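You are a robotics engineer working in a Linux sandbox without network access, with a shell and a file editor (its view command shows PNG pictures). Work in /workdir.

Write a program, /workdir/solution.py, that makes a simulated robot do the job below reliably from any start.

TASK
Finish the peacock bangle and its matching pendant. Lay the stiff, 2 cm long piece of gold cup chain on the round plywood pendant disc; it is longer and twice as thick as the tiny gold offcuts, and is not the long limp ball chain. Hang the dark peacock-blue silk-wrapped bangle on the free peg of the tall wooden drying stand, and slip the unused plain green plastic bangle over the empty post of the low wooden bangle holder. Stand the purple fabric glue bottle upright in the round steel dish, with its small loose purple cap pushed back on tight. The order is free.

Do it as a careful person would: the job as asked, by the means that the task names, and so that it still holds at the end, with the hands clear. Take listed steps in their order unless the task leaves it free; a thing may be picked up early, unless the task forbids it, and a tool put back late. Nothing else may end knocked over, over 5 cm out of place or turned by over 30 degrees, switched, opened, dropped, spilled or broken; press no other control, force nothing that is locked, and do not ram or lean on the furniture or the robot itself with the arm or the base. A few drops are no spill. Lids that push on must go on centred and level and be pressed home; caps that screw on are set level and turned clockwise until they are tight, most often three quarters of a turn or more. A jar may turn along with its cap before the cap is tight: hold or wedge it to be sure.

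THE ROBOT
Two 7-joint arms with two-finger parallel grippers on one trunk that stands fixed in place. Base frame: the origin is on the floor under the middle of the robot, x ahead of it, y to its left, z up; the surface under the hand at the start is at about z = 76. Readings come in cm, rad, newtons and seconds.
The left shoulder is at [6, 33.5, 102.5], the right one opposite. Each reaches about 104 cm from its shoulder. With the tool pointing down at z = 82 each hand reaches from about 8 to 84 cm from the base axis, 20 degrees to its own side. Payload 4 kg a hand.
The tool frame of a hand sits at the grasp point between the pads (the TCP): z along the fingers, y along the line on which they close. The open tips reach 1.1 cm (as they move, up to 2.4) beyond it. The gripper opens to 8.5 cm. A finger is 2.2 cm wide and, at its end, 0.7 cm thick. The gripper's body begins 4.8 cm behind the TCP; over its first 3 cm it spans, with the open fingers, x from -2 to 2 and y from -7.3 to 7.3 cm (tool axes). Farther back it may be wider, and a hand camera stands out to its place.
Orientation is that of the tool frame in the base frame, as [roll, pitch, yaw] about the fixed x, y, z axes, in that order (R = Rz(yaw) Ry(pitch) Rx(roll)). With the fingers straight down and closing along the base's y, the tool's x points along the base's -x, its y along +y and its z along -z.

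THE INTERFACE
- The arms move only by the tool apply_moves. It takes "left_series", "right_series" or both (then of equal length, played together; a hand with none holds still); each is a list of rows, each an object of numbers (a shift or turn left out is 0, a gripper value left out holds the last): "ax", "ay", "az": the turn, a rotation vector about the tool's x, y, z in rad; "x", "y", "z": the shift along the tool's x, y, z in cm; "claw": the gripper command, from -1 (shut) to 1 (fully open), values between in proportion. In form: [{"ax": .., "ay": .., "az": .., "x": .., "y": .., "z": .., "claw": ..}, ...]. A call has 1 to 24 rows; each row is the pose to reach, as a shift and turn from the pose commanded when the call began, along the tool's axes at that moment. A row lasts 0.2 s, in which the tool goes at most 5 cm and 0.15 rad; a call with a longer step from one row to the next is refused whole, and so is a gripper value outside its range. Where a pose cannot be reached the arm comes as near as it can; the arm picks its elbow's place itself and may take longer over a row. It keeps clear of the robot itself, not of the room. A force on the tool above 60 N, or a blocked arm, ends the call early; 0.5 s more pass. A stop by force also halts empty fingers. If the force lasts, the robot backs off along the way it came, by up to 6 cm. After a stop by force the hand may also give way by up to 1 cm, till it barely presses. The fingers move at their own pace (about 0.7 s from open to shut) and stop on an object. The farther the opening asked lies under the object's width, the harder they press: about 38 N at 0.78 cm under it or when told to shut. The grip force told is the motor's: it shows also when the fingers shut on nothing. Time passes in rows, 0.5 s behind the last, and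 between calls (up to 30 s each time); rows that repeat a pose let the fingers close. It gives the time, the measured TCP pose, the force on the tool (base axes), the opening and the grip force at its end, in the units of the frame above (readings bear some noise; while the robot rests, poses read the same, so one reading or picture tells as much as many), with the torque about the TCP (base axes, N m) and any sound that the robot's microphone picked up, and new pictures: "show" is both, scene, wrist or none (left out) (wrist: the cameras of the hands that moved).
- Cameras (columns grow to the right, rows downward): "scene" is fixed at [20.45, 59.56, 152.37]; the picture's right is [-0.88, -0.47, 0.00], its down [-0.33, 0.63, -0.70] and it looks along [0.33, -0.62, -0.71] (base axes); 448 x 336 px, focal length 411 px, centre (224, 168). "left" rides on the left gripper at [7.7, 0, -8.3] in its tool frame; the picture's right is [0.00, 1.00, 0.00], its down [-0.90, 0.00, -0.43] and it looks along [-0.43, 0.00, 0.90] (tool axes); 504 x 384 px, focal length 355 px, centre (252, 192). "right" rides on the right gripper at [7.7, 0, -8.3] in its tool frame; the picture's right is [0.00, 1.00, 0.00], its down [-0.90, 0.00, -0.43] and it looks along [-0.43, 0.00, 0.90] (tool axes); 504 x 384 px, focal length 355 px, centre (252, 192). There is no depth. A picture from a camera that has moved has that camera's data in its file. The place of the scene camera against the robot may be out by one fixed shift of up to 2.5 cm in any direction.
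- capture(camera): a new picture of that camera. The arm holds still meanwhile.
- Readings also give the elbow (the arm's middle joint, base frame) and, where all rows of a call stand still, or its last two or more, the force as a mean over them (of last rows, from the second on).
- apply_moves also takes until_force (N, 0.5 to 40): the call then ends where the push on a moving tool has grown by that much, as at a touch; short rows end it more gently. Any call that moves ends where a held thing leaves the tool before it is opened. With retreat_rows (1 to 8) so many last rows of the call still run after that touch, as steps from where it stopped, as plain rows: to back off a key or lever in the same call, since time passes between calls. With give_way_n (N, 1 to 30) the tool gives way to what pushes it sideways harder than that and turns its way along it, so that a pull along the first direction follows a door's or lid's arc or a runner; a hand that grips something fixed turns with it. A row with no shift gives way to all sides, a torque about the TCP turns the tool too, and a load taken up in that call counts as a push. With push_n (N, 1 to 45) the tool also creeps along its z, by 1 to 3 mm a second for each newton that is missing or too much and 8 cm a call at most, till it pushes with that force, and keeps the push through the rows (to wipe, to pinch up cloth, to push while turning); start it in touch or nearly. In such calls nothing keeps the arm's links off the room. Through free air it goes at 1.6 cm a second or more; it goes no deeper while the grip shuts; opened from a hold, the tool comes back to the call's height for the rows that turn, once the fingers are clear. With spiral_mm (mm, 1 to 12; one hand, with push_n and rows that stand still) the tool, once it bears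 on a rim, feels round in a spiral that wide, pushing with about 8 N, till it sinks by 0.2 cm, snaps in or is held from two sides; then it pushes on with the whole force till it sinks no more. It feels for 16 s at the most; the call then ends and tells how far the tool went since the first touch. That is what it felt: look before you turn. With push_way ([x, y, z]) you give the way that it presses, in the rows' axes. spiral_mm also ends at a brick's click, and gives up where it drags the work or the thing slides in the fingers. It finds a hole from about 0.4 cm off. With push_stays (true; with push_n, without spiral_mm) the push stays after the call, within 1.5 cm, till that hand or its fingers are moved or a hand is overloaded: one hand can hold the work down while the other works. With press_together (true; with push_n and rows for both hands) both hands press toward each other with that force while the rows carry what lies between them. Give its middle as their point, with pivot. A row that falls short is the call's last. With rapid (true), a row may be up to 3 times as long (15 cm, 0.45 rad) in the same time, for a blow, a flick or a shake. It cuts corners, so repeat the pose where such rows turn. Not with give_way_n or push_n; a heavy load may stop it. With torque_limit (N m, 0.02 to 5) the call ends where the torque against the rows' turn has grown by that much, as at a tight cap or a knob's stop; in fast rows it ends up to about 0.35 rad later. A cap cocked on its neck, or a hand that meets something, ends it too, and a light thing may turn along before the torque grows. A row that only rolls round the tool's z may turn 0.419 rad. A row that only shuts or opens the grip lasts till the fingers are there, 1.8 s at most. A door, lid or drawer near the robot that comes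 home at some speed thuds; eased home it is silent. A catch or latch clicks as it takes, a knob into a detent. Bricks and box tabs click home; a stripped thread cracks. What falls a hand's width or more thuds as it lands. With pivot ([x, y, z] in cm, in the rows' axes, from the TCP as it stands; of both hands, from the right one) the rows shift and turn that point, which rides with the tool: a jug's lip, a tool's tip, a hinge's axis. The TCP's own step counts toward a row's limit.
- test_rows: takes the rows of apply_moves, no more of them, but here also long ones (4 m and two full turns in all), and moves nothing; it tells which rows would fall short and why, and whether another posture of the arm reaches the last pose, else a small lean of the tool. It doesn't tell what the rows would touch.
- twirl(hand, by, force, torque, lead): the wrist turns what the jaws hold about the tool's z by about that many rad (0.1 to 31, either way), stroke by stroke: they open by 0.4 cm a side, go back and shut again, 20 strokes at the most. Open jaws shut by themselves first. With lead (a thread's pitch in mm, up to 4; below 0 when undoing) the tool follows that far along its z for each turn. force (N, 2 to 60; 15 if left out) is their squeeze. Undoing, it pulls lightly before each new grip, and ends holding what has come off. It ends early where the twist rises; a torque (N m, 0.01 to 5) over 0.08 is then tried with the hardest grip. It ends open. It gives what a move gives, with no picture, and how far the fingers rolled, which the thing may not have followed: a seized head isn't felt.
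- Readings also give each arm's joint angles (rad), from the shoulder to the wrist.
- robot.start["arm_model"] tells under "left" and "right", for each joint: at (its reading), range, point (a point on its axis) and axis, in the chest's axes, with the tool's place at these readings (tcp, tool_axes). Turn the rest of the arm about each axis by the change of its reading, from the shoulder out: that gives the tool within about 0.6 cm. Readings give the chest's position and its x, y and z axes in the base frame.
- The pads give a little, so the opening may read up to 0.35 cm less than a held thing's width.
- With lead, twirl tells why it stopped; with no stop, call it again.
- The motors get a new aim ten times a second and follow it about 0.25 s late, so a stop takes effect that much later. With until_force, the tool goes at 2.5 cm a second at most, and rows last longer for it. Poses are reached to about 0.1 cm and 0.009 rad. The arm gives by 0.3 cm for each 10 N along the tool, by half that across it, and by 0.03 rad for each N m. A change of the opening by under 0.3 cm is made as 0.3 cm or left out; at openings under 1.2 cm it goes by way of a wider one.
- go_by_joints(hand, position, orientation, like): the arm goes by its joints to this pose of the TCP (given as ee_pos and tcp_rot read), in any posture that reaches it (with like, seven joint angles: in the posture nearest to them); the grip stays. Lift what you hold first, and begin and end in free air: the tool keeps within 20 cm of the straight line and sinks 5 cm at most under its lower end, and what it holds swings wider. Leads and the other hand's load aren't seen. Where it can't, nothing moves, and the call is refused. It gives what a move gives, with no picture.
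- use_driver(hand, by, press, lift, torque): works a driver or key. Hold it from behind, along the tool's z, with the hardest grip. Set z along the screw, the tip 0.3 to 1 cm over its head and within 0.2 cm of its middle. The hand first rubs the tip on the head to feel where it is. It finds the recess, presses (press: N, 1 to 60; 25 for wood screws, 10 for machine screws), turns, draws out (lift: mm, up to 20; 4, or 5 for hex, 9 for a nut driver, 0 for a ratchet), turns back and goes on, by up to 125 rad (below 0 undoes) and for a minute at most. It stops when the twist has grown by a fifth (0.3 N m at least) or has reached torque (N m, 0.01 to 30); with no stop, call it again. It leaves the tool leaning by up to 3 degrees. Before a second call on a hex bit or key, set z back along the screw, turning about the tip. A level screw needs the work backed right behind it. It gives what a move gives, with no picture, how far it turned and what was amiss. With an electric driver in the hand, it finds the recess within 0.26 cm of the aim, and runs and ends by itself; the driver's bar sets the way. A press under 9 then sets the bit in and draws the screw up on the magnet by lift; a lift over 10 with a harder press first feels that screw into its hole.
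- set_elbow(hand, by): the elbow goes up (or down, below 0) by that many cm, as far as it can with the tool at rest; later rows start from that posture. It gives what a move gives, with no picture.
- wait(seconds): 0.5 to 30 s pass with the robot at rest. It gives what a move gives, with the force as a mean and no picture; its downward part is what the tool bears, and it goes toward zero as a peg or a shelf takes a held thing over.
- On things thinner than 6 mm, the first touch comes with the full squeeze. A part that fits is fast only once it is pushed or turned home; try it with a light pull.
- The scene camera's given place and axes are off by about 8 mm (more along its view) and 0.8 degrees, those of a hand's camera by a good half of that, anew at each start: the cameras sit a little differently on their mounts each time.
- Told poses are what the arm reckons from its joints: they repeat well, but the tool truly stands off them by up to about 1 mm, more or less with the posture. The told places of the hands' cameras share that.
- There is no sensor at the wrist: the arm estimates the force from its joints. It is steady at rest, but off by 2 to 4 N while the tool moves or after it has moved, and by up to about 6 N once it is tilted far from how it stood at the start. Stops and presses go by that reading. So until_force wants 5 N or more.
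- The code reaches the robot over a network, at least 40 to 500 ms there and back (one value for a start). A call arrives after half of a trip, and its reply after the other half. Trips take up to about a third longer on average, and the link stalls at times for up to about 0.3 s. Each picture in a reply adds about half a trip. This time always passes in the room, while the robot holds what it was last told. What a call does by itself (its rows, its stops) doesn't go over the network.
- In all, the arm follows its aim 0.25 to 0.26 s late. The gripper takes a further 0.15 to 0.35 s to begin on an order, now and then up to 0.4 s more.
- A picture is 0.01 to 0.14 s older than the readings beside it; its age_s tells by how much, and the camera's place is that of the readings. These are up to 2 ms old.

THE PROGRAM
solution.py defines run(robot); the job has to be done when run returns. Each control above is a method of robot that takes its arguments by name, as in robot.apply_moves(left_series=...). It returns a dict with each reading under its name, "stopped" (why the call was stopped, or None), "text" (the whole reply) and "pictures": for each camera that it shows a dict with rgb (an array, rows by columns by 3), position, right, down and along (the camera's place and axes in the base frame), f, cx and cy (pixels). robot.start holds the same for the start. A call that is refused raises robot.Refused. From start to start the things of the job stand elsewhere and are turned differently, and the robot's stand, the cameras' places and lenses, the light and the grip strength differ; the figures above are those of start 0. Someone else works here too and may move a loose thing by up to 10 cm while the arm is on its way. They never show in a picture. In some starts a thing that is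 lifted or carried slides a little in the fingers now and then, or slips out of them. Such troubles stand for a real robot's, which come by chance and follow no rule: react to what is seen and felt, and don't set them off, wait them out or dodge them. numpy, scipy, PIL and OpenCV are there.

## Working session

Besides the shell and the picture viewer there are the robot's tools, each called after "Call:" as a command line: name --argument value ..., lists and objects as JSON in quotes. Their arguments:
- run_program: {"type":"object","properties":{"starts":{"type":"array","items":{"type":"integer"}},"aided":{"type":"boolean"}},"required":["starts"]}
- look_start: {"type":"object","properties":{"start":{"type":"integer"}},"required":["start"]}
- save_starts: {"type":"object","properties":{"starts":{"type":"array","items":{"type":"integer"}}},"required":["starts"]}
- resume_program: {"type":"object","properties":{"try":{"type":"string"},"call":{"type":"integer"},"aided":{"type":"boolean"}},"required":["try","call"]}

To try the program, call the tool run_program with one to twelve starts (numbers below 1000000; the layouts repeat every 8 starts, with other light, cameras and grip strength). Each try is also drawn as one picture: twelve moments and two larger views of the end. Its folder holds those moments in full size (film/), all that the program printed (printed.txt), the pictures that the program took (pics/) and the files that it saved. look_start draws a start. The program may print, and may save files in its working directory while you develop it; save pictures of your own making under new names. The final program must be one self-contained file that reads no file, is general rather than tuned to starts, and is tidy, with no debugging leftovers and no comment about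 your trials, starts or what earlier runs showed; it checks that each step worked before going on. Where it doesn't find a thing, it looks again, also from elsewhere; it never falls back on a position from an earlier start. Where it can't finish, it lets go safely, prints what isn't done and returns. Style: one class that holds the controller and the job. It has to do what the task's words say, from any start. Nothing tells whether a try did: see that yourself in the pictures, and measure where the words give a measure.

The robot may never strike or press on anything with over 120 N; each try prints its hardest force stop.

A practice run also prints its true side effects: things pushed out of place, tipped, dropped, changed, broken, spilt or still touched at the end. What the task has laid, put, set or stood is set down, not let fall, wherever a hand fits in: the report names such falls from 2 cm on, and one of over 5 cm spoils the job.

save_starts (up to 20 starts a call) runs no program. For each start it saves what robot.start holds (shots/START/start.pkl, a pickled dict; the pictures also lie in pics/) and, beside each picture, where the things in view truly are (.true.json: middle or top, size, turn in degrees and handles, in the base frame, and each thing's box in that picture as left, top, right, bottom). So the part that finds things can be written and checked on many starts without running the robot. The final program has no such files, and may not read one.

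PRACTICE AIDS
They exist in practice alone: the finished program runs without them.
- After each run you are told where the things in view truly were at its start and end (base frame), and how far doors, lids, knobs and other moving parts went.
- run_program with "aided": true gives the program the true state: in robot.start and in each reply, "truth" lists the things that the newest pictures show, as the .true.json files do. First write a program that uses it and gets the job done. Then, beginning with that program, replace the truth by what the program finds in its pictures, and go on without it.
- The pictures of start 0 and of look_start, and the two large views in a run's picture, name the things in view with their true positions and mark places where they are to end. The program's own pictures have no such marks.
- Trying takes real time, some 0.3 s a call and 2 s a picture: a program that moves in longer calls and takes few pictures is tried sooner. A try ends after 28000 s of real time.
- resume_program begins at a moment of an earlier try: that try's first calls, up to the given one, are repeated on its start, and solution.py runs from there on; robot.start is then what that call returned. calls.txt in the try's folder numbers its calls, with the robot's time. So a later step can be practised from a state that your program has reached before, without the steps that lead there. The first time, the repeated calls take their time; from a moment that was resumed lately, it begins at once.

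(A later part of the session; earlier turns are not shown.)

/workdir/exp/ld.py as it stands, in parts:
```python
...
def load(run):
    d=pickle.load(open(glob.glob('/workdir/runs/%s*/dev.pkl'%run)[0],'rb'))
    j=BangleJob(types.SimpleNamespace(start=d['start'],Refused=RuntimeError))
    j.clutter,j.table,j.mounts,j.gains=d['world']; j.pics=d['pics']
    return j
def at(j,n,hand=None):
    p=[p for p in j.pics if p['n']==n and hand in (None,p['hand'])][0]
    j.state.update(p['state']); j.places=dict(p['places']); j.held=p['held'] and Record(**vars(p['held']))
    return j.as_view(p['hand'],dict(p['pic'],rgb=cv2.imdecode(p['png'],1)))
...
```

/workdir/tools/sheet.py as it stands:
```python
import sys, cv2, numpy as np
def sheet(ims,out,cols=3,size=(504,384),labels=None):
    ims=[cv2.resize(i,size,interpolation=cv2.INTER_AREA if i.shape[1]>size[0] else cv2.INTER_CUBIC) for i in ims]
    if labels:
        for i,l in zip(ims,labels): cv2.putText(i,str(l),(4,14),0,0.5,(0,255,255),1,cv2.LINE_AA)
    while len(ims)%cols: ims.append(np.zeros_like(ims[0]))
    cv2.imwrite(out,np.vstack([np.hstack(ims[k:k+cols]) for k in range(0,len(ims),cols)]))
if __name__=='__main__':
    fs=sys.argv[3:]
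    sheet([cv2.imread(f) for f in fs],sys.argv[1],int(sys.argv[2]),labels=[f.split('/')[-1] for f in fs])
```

```bash
cd /workdir && grep -n "pick peacock" -A75 runs/037_start43/log.txt | cut -c1-210 | head -110
```

```text
169:180   319 == pick peacock
170-182   340   . r 21  [ 46.41 -13.24 112.13] hd40 t27 w8.32 g0.0 F [ 0 -2 -1] q [ 0.3  0.  -0.1  1.7 -0.2  1.   0.1] e145  
171-183   344   . r 18  [ 50.09 -59.9  112.01] hd-31 t20 w8.32 g0.1 F [2 0 0] q [-0.3  0.2  0.4  1.4 -0.1  1.2  0.1] e143  
172-184   346   . l 1  [ 50.11  60.01 112.02] hd31 t20 w2.21 g0.1 F [ 2  0 -1] q [-0.5  0.2  0.   1.4 -0.   1.2  0. ] e143  
173-186   351   . l 20  [ 68.29  14.32 111.98] hd-30 t35 w2.21 g0.1 F [ 2 -1  0] q [-0.   0.4 -0.3  1.3 -0.   0.9  0.3] e141  
174-187   353   . l 10  [68.44 14.35 86.03] hd-30 t35 w2.21 g0.2 F [1 1 1] q [ 0.   0.7 -0.3  1.7  0.   0.2  0.3] e134  
175-188   353 FIT peacock  [74.99 14.28 76.53] ax [0. 0. 1.] d [-0.06  0.01  0.  ] 0deg m0.87 v0.87 c0.04
176-189   355   . l 4  [70.33 13.28 82.78] hd-29 t35 w2.21 g0.1 F [1 0 1] q [ 0.1  0.8 -0.3  1.6  0.   0.1  0.3] e132  
177-190   358   . l 13 {'until_force': 10} [72.85 11.77 78.72] hd-30 t35 w2.21 g0.1 F [0 0 0] q [ 0.1  0.9 -0.3  1.5  0.   0.1  0.3] e128  
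178-191   358 FIT peacock  [74.92 14.27 76.53] ax [0. 0. 1.] d [-0.07 -0.01  0.  ] 0deg m0.82 v0.55 c0.02
179-192   360   . l 3  [72.73 11.69 78.71] hd-30 t35 w2.21 g0.0 F [1 0 0] q [ 0.1  0.9 -0.2  1.5  0.   0.1  0.3] e128  
180-193   361   . l 1  [72.74 11.7  78.74] hd-30 t35 w0.48 g27.5 F [2 0 0] q [ 0.1  0.9 -0.2  1.5  0.   0.1  0.3] e128  
181-193   361 == lift 
182-194   362   . l 5  [72.7  11.73 81.73] hd-30 t35 w0.40 g26.0 F [2 0 0] q [ 0.1  0.9 -0.3  1.5  0.   0.2  0.3] e130  
183-194   362 == put peacock
184-196   383   . l 21  [57.25 -3.09 81.25] hd-39 t56 w0.40 g25.5 F [2 0 0] q [ 0.5  0.9 -0.1  2.1  0.1 -0.8  0.7] e129  
185-197   388   . l 21  [ 39.3  -17.04  84.46] hd-44 t80 w0.40 g25.7 F [ 3 -1  1] q [ 1.2  1.1 -0.   2.2 -0.4 -1.6  1.2] e120  
186-198   391   . l 11  [ 39.82 -29.54  85.08] hd-45 t90 w0.40 g25.4 F [2 0 2] q [ 1.3  1.2  0.1  1.8 -0.5 -1.5  1.6] e116  
187-199   392   . l 3  [ 39.68 -29.59  88.05] hd-45 t90 w0.40 g26.0 F [2 0 3] q [ 1.3  1.2  0.1  1.9 -0.5 -1.4  1.6] e119  
188-200   392 FIT peacock slid [ 42.83 -27.12  91.3 ] ax [-0.99  0.17  0.  ] d [-3.18  0.02 -1.66] 0deg m-0.05 v0.04 c0.20
189-200   392 FIT peacock turned [ 43.8  -28.87  91.29] ax [-0.93  0.22 -0.29] d [-2.62  0.02  0.26] 17deg m0.00 v0.23 c0.27
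190-200   392 FIT stand  [ 50.99 -25.26  84.68] ax [1.   0.05 0.  ] d [ 0.18 -0.21  0.  ] 0deg m0.68 v0.11 c0.04
191-201   394   . l 3  [ 40.08 -30.2   88.09] hd-42 t88f w0.40 g25.9 F [3 1 2] q [ 1.3  1.1  0.1  1.8 -0.6 -1.4  1.7] e120  
192-201   394 == bring_in peacock
193-202   398   . l 18 {'until_force': 8} [ 47.77 -29.74  88.13] hd-42 t88f w0.40 g25.2 F [2 1 2] q [ 1.2  1.1  0.1  1.8 -0.5 -1.3  1.6] e120  
194-203   401   . l 11 {'until_force': 5} [ 47.64 -29.84  86.5 ] hd-42 t88f w0.40 g26.3 F [1 1 2] q [ 1.2  1.2  0.1  1.7 -0.5 -1.3  1.6] e118  
195-204   401 FIT stand  [ 50.99 -25.26  84.68] ax [1.   0.05 0.  ] d [0. 0. 0.] 0deg m0.00 v0.00 c0.00
196-204   401 FIT peacock slid [ 50.9  -28.97  89.81] ax [-0.99  0.12  0.  ] d [-2.19  0.02 -0.43] 0deg m0.01 v0.23 c0.21
197-204   401 FIT peacock turned [ 52.11 -29.59  89.74] ax [-0.98  0.17 -0.02] d [-2.54  0.06  0.89] 3deg m0.02 v0.22 c0.22
198-204   401 == release 
199-205   402   . l 1  [ 47.65 -29.85  86.52] hd-42 t88f w2.21 g0.0 F [1 1 2] q [ 1.2  1.2  0.1  1.7 -0.5 -1.3  1.6] e118  
200-206   404   . l 7  [ 40.95 -23.8   86.8 ] hd-42 t88f w2.21 g0.1 F [2 0 2] q [ 1.3  1.2  0.1  2.  -0.5 -1.5  1.5] e119  
201-208   406 FIT peacock  [ 51.41 -29.63  89.73] ax [-0.91  0.41  0.  ] d [1.65 1.25 0.  ] 27deg m0.06 v0.71 c0.63
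202-208   406 == look_round 
203-210   411   . l 21  [ 43.99   4.86 111.96] hd-36 t60 w2.21 g0.1 F [ 2 -1  1] q [ 0.8 -0.2  0.1  2.3 -0.7 -0.1  1.4] e144  
204-211   416   . l 21  [ 49.12  51.18 111.84] hd6 t22 w2.21 g0.0 F [1 0 1] q [-0.2  0.1  0.3  1.6 -0.2  1.1  0.4] e144  
205-212   417   . l 6  [ 49.96  59.95 112.  ] hd31 t20 w2.21 g0.0 F [ 1 -1  0] q [-0.3  0.2  0.4  1.4 -0.1  1.1  0.1] e143  
206-213   418   . r 1  [ 50.08 -59.91 112.01] hd-31 t20 w8.32 g0.1 F [ 1 -3 -2] q [-0.3  0.2  0.4  1.4 -0.1  1.2  0.1] e143  
207-215   423   . r 17  [ 42.98 -19.13 112.1 ] hd-60 t40 w8.32 g0.1 F [ 2 -1 -1] q [ 0.7  0.3 -0.2  1.5  0.7  1.6 -2. ] e143  
208-216   424   . r 5  [ 42.97 -19.1  104.38] hd-60 t40 w8.32 g0.0 F [ 0 -2 -2] q [ 0.7  0.3 -0.2  1.7  0.7  1.4 -2.2] e142  
209-219   430   . r 21  [ 42.97 -35.39 104.28] hd34 t24 w8.32 g0.0 F [1 1 1] q [ 0.1 -0.   0.4  2.  -0.4  1.   0.9] e145  
210-220   432   . r 11  [ 42.96 -42.58 104.42] hd60 t40 w8.32 g0.0 F [ 2 -1  2] q [-0.3  0.3  0.6  1.8 -0.8  1.5  2.2] e143  
211-223   438   . r 21  [ 50.53 -36.92 107.29] hd60 t8 w8.32 g0.1 F [ 1 -3  0] q [ 0.4  0.3  0.8  1.5 -0.4  1.4 -0.2] e142  
212-224   440   . r 7  [ 52.4  -35.44 107.39] hd30 t0 w8.32 g0.1 F [ 0 -3 -1] q [ 0.5  0.4  0.9  1.3 -0.4  1.5 -0.7] e140  
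213-225   440 FIT stand  [ 53.74 -25.65  84.68] ax [0.97 0.22 0.  ] d [ 2.76 -0.38  0.  ] 0deg m0.84 v0.89 c0.12
214-225   440 FIT holder  [51.97 30.81 80.48] ax [1. 0. 0.] d [0. 0. 0.] 0deg m0.00 v0.00 c0.00
215-225   440 FIT dish  [ 91.3  -18.07  77.98] ax [0. 0. 1.] d [0. 0. 0.] 0deg m0.00 v0.00 c0.00
216-225   440 FIT disc  [47.61 14.67 76.08] ax [0. 0. 1.] d [-0.01  0.73  0.  ] 0deg m0.61 v0.62 c0.06
217-225   440 FIT chain  [36.69 11.56 76.1 ] ax [-0.98  0.21  0.  ] d [0. 0. 0.] 0deg m0.00 v0.00 c0.00
218-225   440 SEARCH peacock not found
219-225   440 == survey 
220-227   443   . r 13  [ 50.12 -59.99 111.97] hd-30 t20 w8.32 g0.0 F [ 2 -3 -2] q [ 0.1  0.3  0.9  1.4 -0.3  1.2  0.3] e143  
221-228   445   . l 1  [ 49.95  59.96 112.02] hd31 t20 w8.51 g0.1 F [0 0 0] q [-0.3  0.2  0.4  1.4 -0.1  1.1  0.1] e143  heard: thud
222-230   448   . l 12  [ 47.19  34.11 112.14] hd14 t18 w8.51 g0.0 F [ 1 -1  0] q [ 0.1  0.   0.1  1.7  0.1  1.2 -0.3] e145  
223-233   452   . l 17  [ 47.22  17.2  112.04] hd-57 t18 w8.51 g0.1 F [ 2 -1  1] q [ 0.2  0.1 -0.1  1.5 -0.2  1.3  0.8] e144  
224-234   454   . l 3  [ 47.25  17.23 110.26] hd-56 t18 w8.51 g0.0 F [0 0 1] q [ 0.2  0.1 -0.1  1.6 -0.2  1.2  0.8] e144  
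225-237   456   . l 10  [ 63.54   6.96 110.3 ] hd-36 t28 w8.51 g0.0 F [0 1 0] q [ 0.4  0.4 -0.   1.2 -0.1  1.   0.3] e141  
226-238   458   . l 3  [ 63.52   6.94 107.53] hd-36 t28 w8.51 g0.1 F [1 0 1] q [ 0.4  0.4 -0.   1.3 -0.1  0.9  0.3] e140  
227-241   460   . l 10  [ 82.94   9.56 107.51] hd-16 t38 w8.51 g0.1 F [1 0 1] q [ 0.3  0.8  0.1  0.8 -0.1  0.9  0. ] e132  
228-242   462   . l 3  [ 82.93   9.52 105.21] hd-16 t38 w8.51 g0.0 F [ 1 -1  2] q [ 0.3  0.8  0.1  0.8 -0.1  0.9  0. ] e132  
229-245   464   . l 10  [ 86.55  29.18 107.2 ] hd4 t36 w8.51 g0.2 F [1 0 3] q [ 0.2  0.8  0.2  0.7 -0.1  1.  -0.1] e130  
230-248   468   . l 11  [ 71.81  23.72 107.43] hd34 t30 w8.51 g0.1 F [0 0 1] q [ 0.6  0.7  0.5  1.   0.   1.2 -0.8] e136  
231-251   470   . l 8  [ 62.23  20.84 107.39] hd54 t28 w8.51 g0.1 F [0 1 0] q [ 0.8  0.6  0.7  1.1  0.1  1.3 -1.2] e137  
232-252   471   . l 4  [ 62.14  20.84 101.54] hd54 t28 w8.51 g0.0 F [0 1 1] q [ 0.8  0.6  0.7  1.3  0.1  1.2 -1.3] e136  
233-255   476   . l 18  [ 48.02  33.23 103.14] hd-6 t43 w8.51 g0.2 F [ 1 -1  1] q [ 0.8 -0.2  0.8  2.3  0.1  0.2  0.1] e144  
234-258   480   . l 15  [ 49.89  60.01 111.98] hd31 t20 w8.51 g0.0 F [2 0 1] q [ 0.3  0.4  1.2  1.4 -0.5  1.2  0.4] e141  
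235-259   484 go_by_joints l 0  [ 49.99  60.01 111.97] hd31 t20 w8.51 g0.1 F [1 0 1] q [-0.6  0.2  0.   1.4 -0.   1.1  0. ] e143  
236-260   485   . r 1  [ 50.05 -60.03 111.99] hd-30 t20 w8.32 g0.0 F [2 0 0] q [ 0.1  0.3  0.9  1.4 -0.3  1.2  0.3] e143  
237-262   488   . r 12  [ 49.8  -35.1  111.92] hd-16 t21 w8.32 g0.0 F [ 3 -2 -2] q [ 0.6  0.   0.6  1.7  0.1  1.1 -0.3] e144  
238-263   489   . r 3  [ 49.74 -35.11 109.16] hd-16 t20 w8.32 g0.0 F [ 2 -2  0] q [ 0.6  0.1  0.6  1.7  0.1  1.  -0.3] e144  
239-266   493   . r 18  [ 49.39 -17.72 109.11] hd54 t20 w8.32 g0.0 F [ 1 -2 -1] q [ 0.5  0.2  0.5  1.6 -0.4  1.2  0.9] e144  
240-267   494   . r 3  [ 49.31 -17.83 107.15] hd54 t20 w8.32 g0.1 F [ 0 -1  0] q [ 0.5  0.2  0.4  1.7 -0.4  1.1  1. ] e144  
241-270   497   . r 10  [ 65.98  -7.68 107.15] hd34 t30 w8.32 g0.1 F [ 1 -2  0] q [ 0.6  0.5  0.5  1.3 -0.5  0.9  0.6] e140  
242-271   498   . r 3  [ 65.89  -7.7  104.59] hd34 t30 w8.32 g0.1 F [ 1 -1 -1] q [ 0.6  0.5  0.5  1.4 -0.5  0.9  0.6] e139  
243-274   501   . r 10  [ 85.49 -10.32 104.56] hd14 t41 w8.32 g0.1 F [ 3  0 -1] q [ 0.5  0.9  0.6  0.8 -0.6  0.8  0.2] e129  
244-275   502   . r 3  [ 85.48 -10.43 102.37] hd14 t40 w8.32 g0.0 F [ 0 -1  1] q [ 0.5  0.9  0.6  0.9 -0.6  0.8  0.3] e129  
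```

View /workdir/runs/037_start40/film.png

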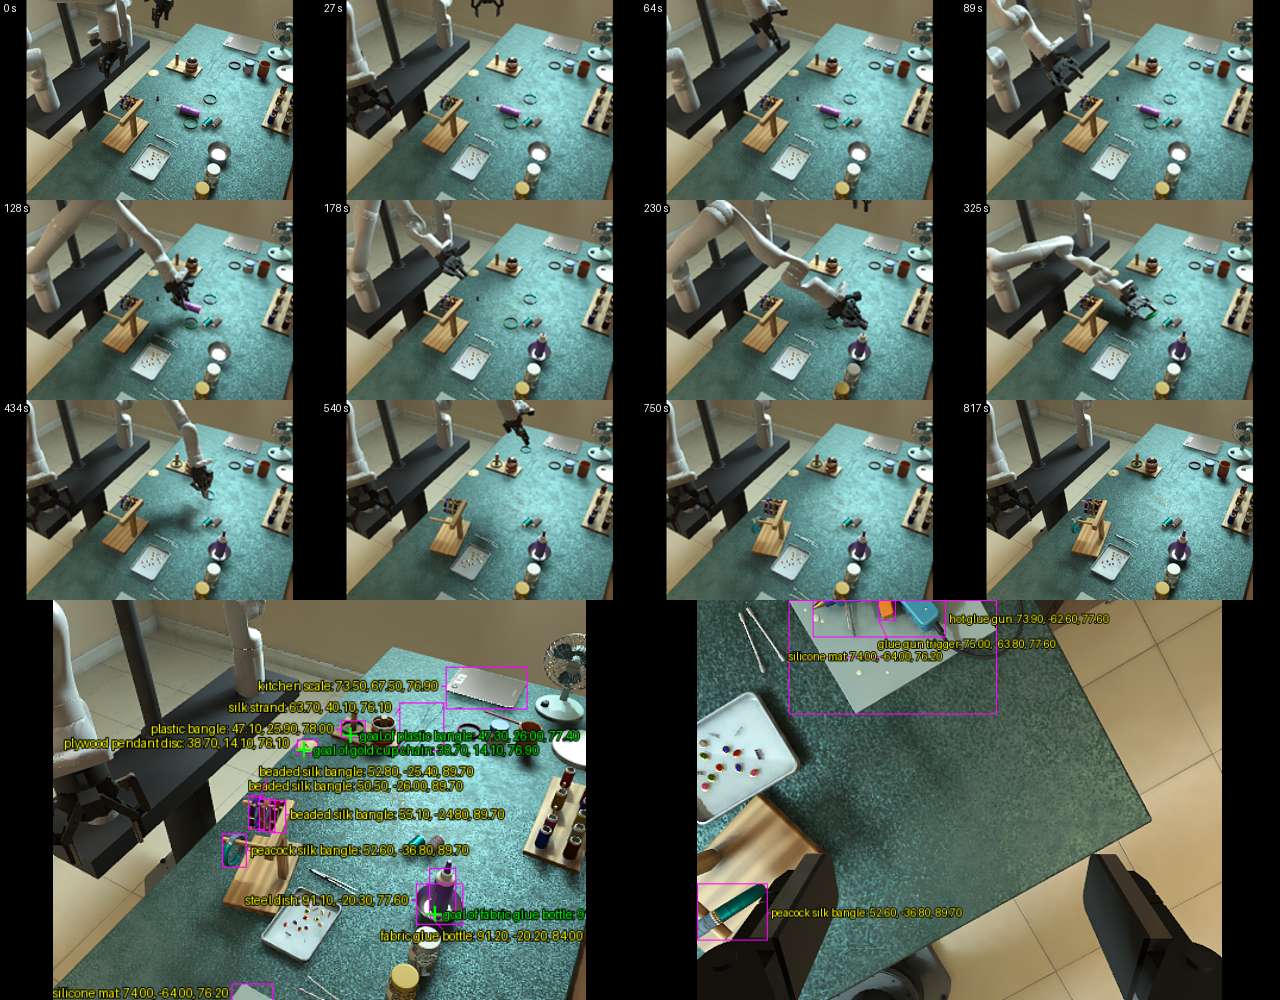

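```bash
cd /workdir && ls runs/037_start43/fits | grep -E "peacock|stand" | head -30; cat tools/fs.py; cat exp/ld.py
```

```text
188_peacock_l.jpg
191_peacock_l.jpg
200_peacock_l.jpg
200_stand_l.jpg
204_peacock_l.jpg
204_stand_l.jpg
208_peacock_l.jpg
217_stand_r.jpg
221_stand_r.jpg
225_stand_r.jpg
299_stand_r.jpg
303_stand_r.jpg
306_stand_r.jpg
377_stand_r.jpg
381_stand_r.jpg
384_stand_r.jpg
391_stand_r.jpg
396_stand_r.jpg
400_stand_r.jpg
406_stand_r.jpg
411_stand_r.jpg
414_stand_r.jpg
420_stand_r.jpg
425_stand_r.jpg
428_stand_r.jpg
468_stand_r.jpg
473_stand_r.jpg
477_stand_r.jpg
549_stand_r.jpg
554_stand_r.jpg
import sys,glob,subprocess
run=glob.glob('/workdir/runs/%s*'%sys.argv[1])[0]
fs=[sorted(glob.glob(run+'/fits/%s*'%a))[0] for a in sys.argv[2:]]
subprocess.run(['python3','/workdir/tools/sheet.py','/workdir/view/a.png','3']+fs)
from off import *
def load(run):
    d=pickle.load(open(glob.glob('/workdir/runs/%s*/dev.pkl'%run)[0],'rb'))
    j=BangleJob(types.SimpleNamespace(start=d['start'],Refused=RuntimeError))
    j.clutter,j.table,j.mounts,j.gains=d['world']; j.pics=d['pics']
    return j
def at(j,n,hand=None):
    p=[p for p in j.pics if p['n']==n and hand in (None,p['hand'])][0]
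    j.state.update(p['state']); j.places=dict(p['places']); j.held=p['held'] and Record(**vars(p['held']))
    return j.as_view(p['hand'],dict(p['pic'],rgb=cv2.imdecode(p['png'],1)))
def crop(j,v,pt,half,size=500):
    s=carried(j.projector(v),np.array([pt]))[0]; c=s[:2]/s[2]; k=size/2/(half*v.lens[0,0]/s[2])
    return cv2.warpAffine(v.rgb[...,::-1],np.array([[k,0,size/2-k*c[0]],[0,k,size/2-k*c[1]]]),(size,size),flags=cv2.INTER_CUBIC)
```

```bash
cd /workdir && python3 tools/fs.py 037_start43 191_peacock 200_peacock 204_peacock 208_peacock 217_stand 221_stand
```

```text
(no output)
```

View /workdir/view/a.png

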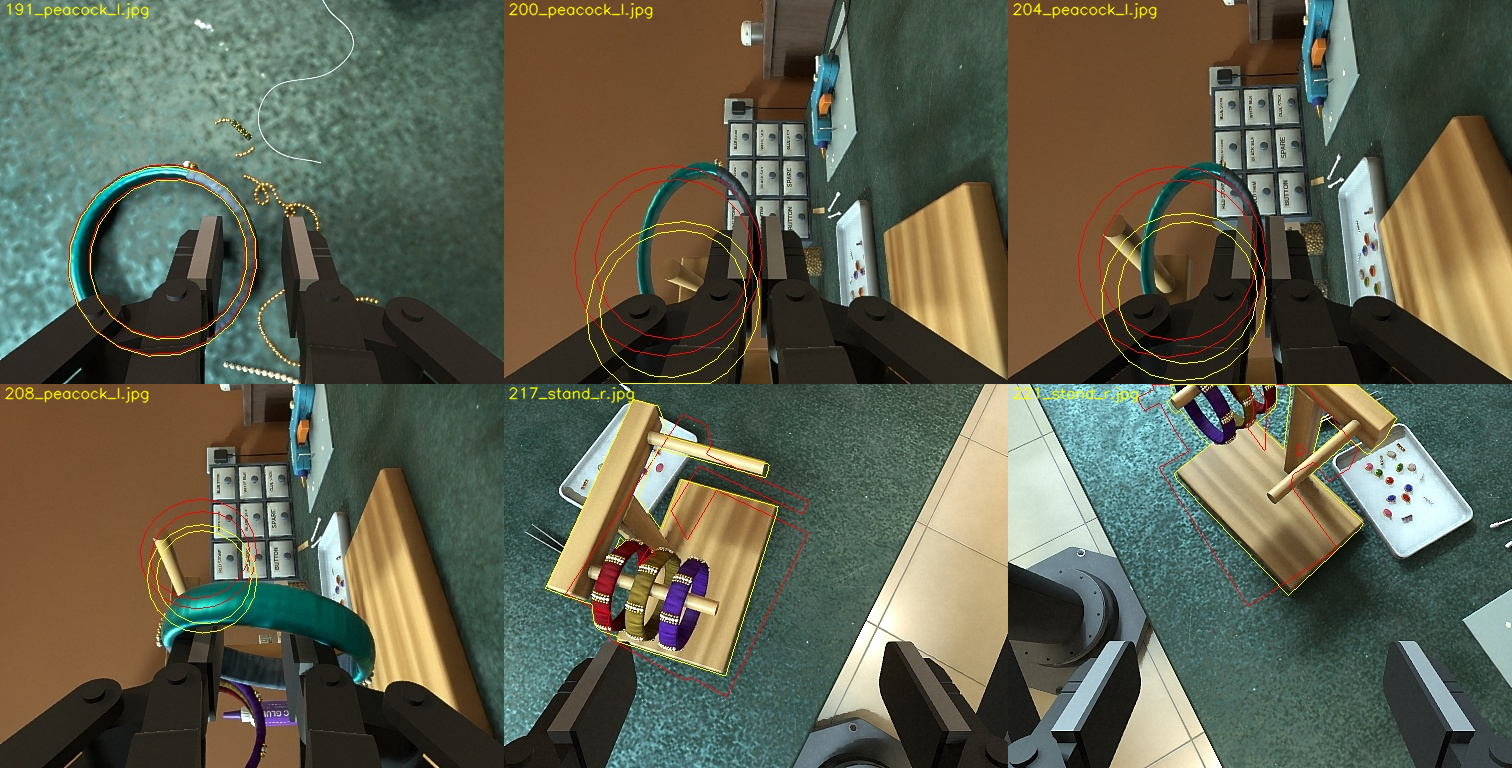

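```bash
cd /workdir && cat tools/slips.py; python3 tools/slips.py 03 02 2>&1 | tail -50; grep -n "pick peacock" -A45 runs/037_start40/log.txt | cut -c1-200 | sed -n 8,46p
```

```text
import re,glob,sys,numpy as np
for f in sorted(sum((glob.glob('runs/%s*/log.txt'%p) for p in sys.argv[1:]),[])):
    name=None; out=[]; carries=0
    for l in open(f):
        m=re.search(r'== pick (\w+)',l)
        if m: name=m.group(1); p0=None; held=False
        if '== lift' in l: held=True; t0=float(l.split()[1]); p0=last; dist=0; hand=lasth; carries+=1
        if '== release' in l: held=False
        m=re.search(r'^\s*(\d+)\s+(\d+)\s+\S+ ([lr]) \d+ .*?\[([^\]]*)\] hd\S+ t(\d+).*? w([\d.]+)',l)
        if m:
            p=np.array(m.group(4).split(),float); last=p; lasth=m.group(3)
            if name and held and lasth==hand:
                dist+=np.linalg.norm(p-p0); p0=p
                if 'left the tool' in l or float(m.group(6))<0.1:
                    out.append('%s@%s z%.0f d%.0f t%.0f w%s'%(name[:3],m.group(1),p[2]-76,dist,float(m.group(2))-t0,m.group(6))); held=False
    if out: print(f[5:16],'carries',carries,'|',' | '.join(out))
021_start26 carries 5 | cha@228 z8 d21 t8 w0.00
021_start27 carries 6 | cap@118 z23 d30 t5 w0.00 | pea@267 z25 d28 t5 w4.74 | cha@414 z4 d21 t9 w0.00
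021_start28 carries 6 | pea@348 z26 d32 t6 w4.76 | pea@857 z37 d35 t6 w4.76
021_start30 carries 6 | cha@227 z10 d15 t4 w0.00
029_start31 carries 3 | pea@146 z7 d4 t2 w4.96
030_start36 carries 7 | gre@178 z12 d61 t31 w0.00 | pea@375 z7 d18 t18 w4.68
030_start38 carries 6 | pea@193 z6 d3 t1 w4.74
036_start40 carries 5 | pea@203 z17 d87 t33 w4.73
036_start41 carries 12 | cha@233 z5 d8 t5 w0.00 | cha@393 z5 d9 t5 w0.00 | cha@447 z5 d67 t42 w0.00 | cha@540 z6 d10 t5 w0.00 | cha@567 z5 d13 t5 w0.00
036_start42 carries 8 | bot@82 z8 d16 t13 w1.12 | gre@219 z6 d46 t27 w1.68 | cha@404 z6 d9 t6 w0.00
036_start45 carries 6 | bot@80 z6 d3 t2 w0.00
037_start40 carries 7 | cha@356 z5 d3 t1 w0.00
194-207   407   . l 10  [68.43  9.36 86.1 ] hd-30 t35 w2.24 g0.1 F [0 2 1] q [ 0.4  0.7  0.2  1.7 -1.   0.3  1.1] e134  
195-208   407 FIT peacock  [75.07  9.18 76.59] ax [0. 0. 1.] d [0.03 0.01 0.  ] 0deg m0.89 v0.95 c0.05
196-209   409   . l 4  [70.37  8.05 82.86] hd-30 t35 w2.24 g0.1 F [1 1 1] q [ 0.4  0.8  0.2  1.6 -1.1  0.3  1.2] e131  
197-210   412   . l 13 {'until_force': 10} [72.94  6.7  78.79] hd-30 t35 w2.24 g0.1 F [0 2 1] q [ 0.4  0.9  0.1  1.5 -1.1  0.2  1.2] e128  
198-211   412 FIT peacock  [75.03  9.21 76.59] ax [0. 0. 1.] d [-0.04  0.04  0.  ] 0deg m0.82 v0.54 c0.02
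199-212   414   . l 3  [72.85  6.65 78.84] hd-30 t35 w2.24 g0.1 F [0 2 1] q [ 0.4  0.9  0.1  1.5 -1.1  0.2  1.2] e128  
200-213   415   . l 1  [72.86  6.65 78.74] hd-30 t35 w0.51 g19.0 F [1 2 0] q [ 0.4  0.9  0.1  1.5 -1.1  0.2  1.2] e128  
201-213   415 == lift 
202-214   416   . l 5  [72.81  6.69 81.76] hd-30 t35 w0.41 g17.3 F [0 0 0] q [ 0.5  0.9  0.2  1.5 -1.   0.3  1.1] e129  
203-214   416 == put peacock
204-216   438   . l 21  [57.39 -8.04 81.33] hd-39 t56 w0.41 g17.1 F [ 2  2 -1] q [ 0.2  1.1 -0.8  2.  -0.4 -0.9  1.4] e122  
205-217   443   . l 21  [ 39.39 -22.09  84.43] hd-44 t80 w0.41 g17.0 F [ 1  4 -2] q [ 0.8  1.3 -0.6  2.1 -0.3 -1.7  1.8] e116  
206-218   446   . l 11  [ 39.93 -34.57  85.11] hd-45 t90 w0.41 g17.6 F [ 1  3 -1] q [ 1.   1.3 -0.5  1.6 -0.3 -1.5  2. ] e113  
207-219   447   . l 3  [ 39.81 -34.59  88.1 ] hd-45 t90 w0.37 g16.5 F [2 4 0] q [ 1.   1.3 -0.5  1.7 -0.3 -1.5  2.1] e116  
208-220   447 FIT peacock slid [ 43.64 -36.16  91.38] ax [-0.98  0.18 -0.01] d [-0.9   0.01  1.74] 0deg m0.10 v0.52 c0.51
209-220   447 FIT peacock turned [ 44.45 -34.66  91.33] ax [-0.97  0.21 -0.14] d [-2.53  0.07  1.24] 8deg m-0.03 v0.35 c0.39
210-220   447 FIT stand  [ 51.05 -30.28  84.74] ax [ 1.   -0.01  0.  ] d [ 0.21 -0.23  0.  ] 0deg m0.56 v0.13 c0.04
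211-221   449   . l 3  [ 40.04 -34.79  88.21] hd-45 t90 w0.37 g16.9 F [2 3 0] q [ 1.   1.3 -0.5  1.7 -0.3 -1.5  2.1] e116  
212-221   449 == bring_in peacock
213-222   453   . l 17 {'until_force': 8} [ 47.57 -34.8   88.01] hd-45 t90 w0.41 g17.0 F [ 0  3 -2] q [ 0.9  1.3 -0.4  1.6 -0.2 -1.4  2. ] e115  
214-223   456   . l 10 {'until_force': 5} [ 47.51 -34.81  86.53] hd-46 t90 w0.41 g17.4 F [2 4 0] q [ 0.9  1.3 -0.4  1.6 -0.2 -1.4  2. ] e114  
215-224   456 FIT stand  [ 51.05 -30.28  84.74] ax [ 1.   -0.01  0.  ] d [0. 0. 0.] 0deg m0.00 v0.00 c0.00
216-224   456 FIT peacock slid [ 51.68 -36.44  89.79] ax [-0.98  0.19  0.  ] d [-1.12  0.    1.99] 0deg m0.13 v0.42 c0.40
217-224   456 FIT peacock turned [ 52.06 -36.68  89.68] ax [-0.9   0.1   0.43] d [-1.22  0.12  2.43] 26deg m0.58 v0.36 c0.39
218-224   456 == release 
219-225   457   . l 1  [ 47.51 -34.81  86.54] hd-46 t90 w2.21 g0.0 F [2 4 0] q [ 0.9  1.3 -0.4  1.6 -0.2 -1.4  2. ] e114  
220-226   459   . l 7  [ 41.25 -28.42  86.54] hd-46 t90 w2.21 g0.1 F [ 1  3 -1] q [ 0.9  1.3 -0.4  1.9 -0.2 -1.6  2. ] e115  
221-228   461 FIT peacock  [ 53.62 -36.79  89.79] ax [-1.   -0.06  0.  ] d [ 1.56 -0.11  0.  ] 4deg m0.03 v0.65 c0.65
222-228   461 == look_round 
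223-230   467   . l 21  [ 43.98   1.11 111.93] hd-40 t62 w2.21 g0.1 F [ 2  2 -1] q [ 0.2 -0.1 -0.5  2.3  0.4 -0.1  0.3] e144  
224-231   472   . l 21  [ 48.75  48.73 111.89] hd1 t23 w2.21 g0.0 F [ 0  0 -1] q [ 1.5 -0.5  1.4  1.6  0.5  1.2 -0.3] e140  
225-232   474   . l 7  [ 49.96  59.99 111.96] hd30 t20 w2.21 g0.1 F [0 0 0] q [ 1.7 -0.5  1.8  1.4  0.6  1.3 -0.4] e140  heard: thud
226-233   476 set_elbow l 0  [ 49.96  59.96 112.  ] hd30 t20 w2.21 g0.0 F [0 2 0] q [ 2.  -0.3  2.4  1.4  0.2  1.2 -0.1] e143  
227-234   483 go_by_joints l 0  [ 49.97  60.03 112.  ] hd30 t20 w2.21 g0.1 F [-1  0  0] q [-0.6  0.2  0.   1.4 -0.   1.1  0. ] e143  
228-235   484   . r 1  [ 50.02 -59.98 111.98] hd-30 t20 w8.30 g0.0 F [-2  2  2] q [-0.6  0.2 -0.   1.4 -0.   1.1  0. ] e143  
229-237   490   . r 21  [ 43.77 -34.27 111.97] hd-42 t20f w8.30 g0.0 F [0 2 2] q [-0.2 -0.  -0.4  1.7  0.3  1.3  1.5] e145  
230-238   492   . r 8  [ 41.91 -26.55 111.92] hd-44 t20f w8.30 g0.1 F [-1  2  2] q [-0.1  0.  -0.6  1.7  0.4  1.3  1.8] e145  
231-239   493   . r 5  [ 41.79 -26.52 103.99] hd-46 t20f w8.30 g0.1 F [0 3 2] q [-0.1  0.1 -0.6  1.9  0.4  1.1  1.7] e144  
232-242   499   . r 21  [ 42.5  -45.38 104.4 ] hd43 t38 w8.30 g0.0 F [-1  2  0] q [-0.7  0.2  0.2  1.9 -0.8  1.2  2.1] e144  
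```

```bash
cd /workdir; diff /tmp/src_ctx6b/1_head.py src/1_head.py
```

```text
48a49
> SLID_AND_TWISTED = (0.5, 0.05, 0.5, 0.12, 0.12, 0.12)
56,58c57,60
< #   contact: where the pads meet its axis; sink: how far their lowest corner goes below that;
< #   floor: how high they stay above its underside; angles: between fingers and axis, best first;
< #   width, opening, squeeze: its width, and the openings asked before and while it is held;
---
> #   contact: where along its axis the pads meet it; asides: how far beside that axis they may;
> #   sink: how far their lowest corner goes below that; floor: how high they stay over its underside;
> #   angles: between the fingers and its axis, the best first;
> #   width: where it is gripped; reads: the openings that prove a grip; opening: the one before it;
63,64c65,66
<     'bottle': Record(contact=7.2, sink=1.3, floor=0.5, angles=(57, 50, 64, 72, 82),
<                      width=3.8, opening=6.0, squeeze=0, nods=(0,),
---
>     'bottle': Record(contact=7.2, asides=(0,), sink=1.3, floor=0.5, angles=(57, 50, 64, 72, 82),
>                      width=3.8, reads=(3.2, 4.3), opening=6.0, nods=(0,),
66,67c68,69
<     'cap': Record(contact=1.7, sink=0.8, floor=0.2, angles=(55, 47, 63, 75, 90, 105),
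<                   width=1.2, opening=2.5, squeeze=0, nods=(0,),
---
>     'cap': Record(contact=1.7, asides=(0,), sink=0.8, floor=0.2, angles=(55, 47, 63, 75, 90, 105),
>                   width=1.2, reads=(0.7, 1.8), opening=2.5, nods=(0,),
69,70c71,72
<     'green': Record(contact=0, sink=0.6, floor=0.12, angles=(27, 35, 43, 50),
<                     width=6.8, opening=8.3, squeeze=0, nods=(0, -6, 6, -12, 12),
---
>     'green': Record(contact=0, asides=(0,), sink=0.6, floor=0.12, angles=(27, 35, 43, 50),
>                     width=6.8, reads=(6.0, 7.4), opening=8.3, nods=(0, -6, 6, -12, 12),
72,73c74,75
<     'peacock': Record(contact=0, sink=0.6, floor=0.12, angles=(50, 43, 56, 35),
<                       width=6.9, opening=8.5, squeeze=4.8, nods=(0, -10, 10, -20, 20),
---
>     'peacock': Record(contact=0, asides=(-3.27, 3.27), sink=0.6, floor=0.12, angles=(35, 45, 25, 55),
>                       width=0.4, reads=(0.25, 1.0), opening=2.2, nods=(0, -10, 10, -20, 20),
75,76c77,78
<     'chain': Record(contact=0.2, sink=0, floor=0.4, angles=(0, 8, 16, 24, 32),
<                     width=0.37, opening=1.6, squeeze=0, nods=(0,),
---
>     'chain': Record(contact=0.2, asides=(0,), sink=0, floor=0.4, angles=(0, 8, 16, 24, 32),
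>                     width=0.37, reads=(0.28, 0.6), opening=1.6, nods=(0,),
220a223,230
> def from_thing(points, name, pose):
>     """The distances of points from the cylinder that a thing fills."""
>     shape = THINGS[name]
>     x, y, z = (carried(np.linalg.inv(pose), points) - shape.middle).T
>     beyond = np.array([np.hypot(x, y), abs(z)]) - shape.extent[::2, None] / 2
>     return np.hypot(*np.maximum(beyond, 0))
> 
> 
349c359
<         'gold': np.maximum(gold_on_table, gold_on_wood),
---
>         'gold': np.maximum(gold_on_table, gold_on_wood) * ramp(blue, 0.1, 0) * ramp(red, 0.8, 0.6),
```

```bash
cd /workdir/exp && cat > z1.py <<'E'
from ld import *
j=load('037_start43'); k=load('037_start40')
ims=[]
for jj,n in ((j,191),(j,200),(j,204),(k,211),(k,220),(k,224)):
    v=at(jj,n,'left'); im=v.rgb[140:384,50:300,::-1]; ims.append(cv2.resize((255*(im/255.)**0.7).astype(np.uint8),None,fx=2,fy=2,interpolation=cv2.INTER_CUBIC))
cv2.imwrite('../view/a.png',np.vstack([np.hstack(ims[:3]),np.hstack(ims[3:])]))
E
python3 z1.py; ls ../runs/037_start43/film
```

```text
00_0s.png
01_52s.png
02_93s.png
03_168s.png
04_239s.png
05_378s.png
06_521s.png
07_766s.png
08_896s.png
09_1111s.png
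10_1303s.png
11_1536s.png
```

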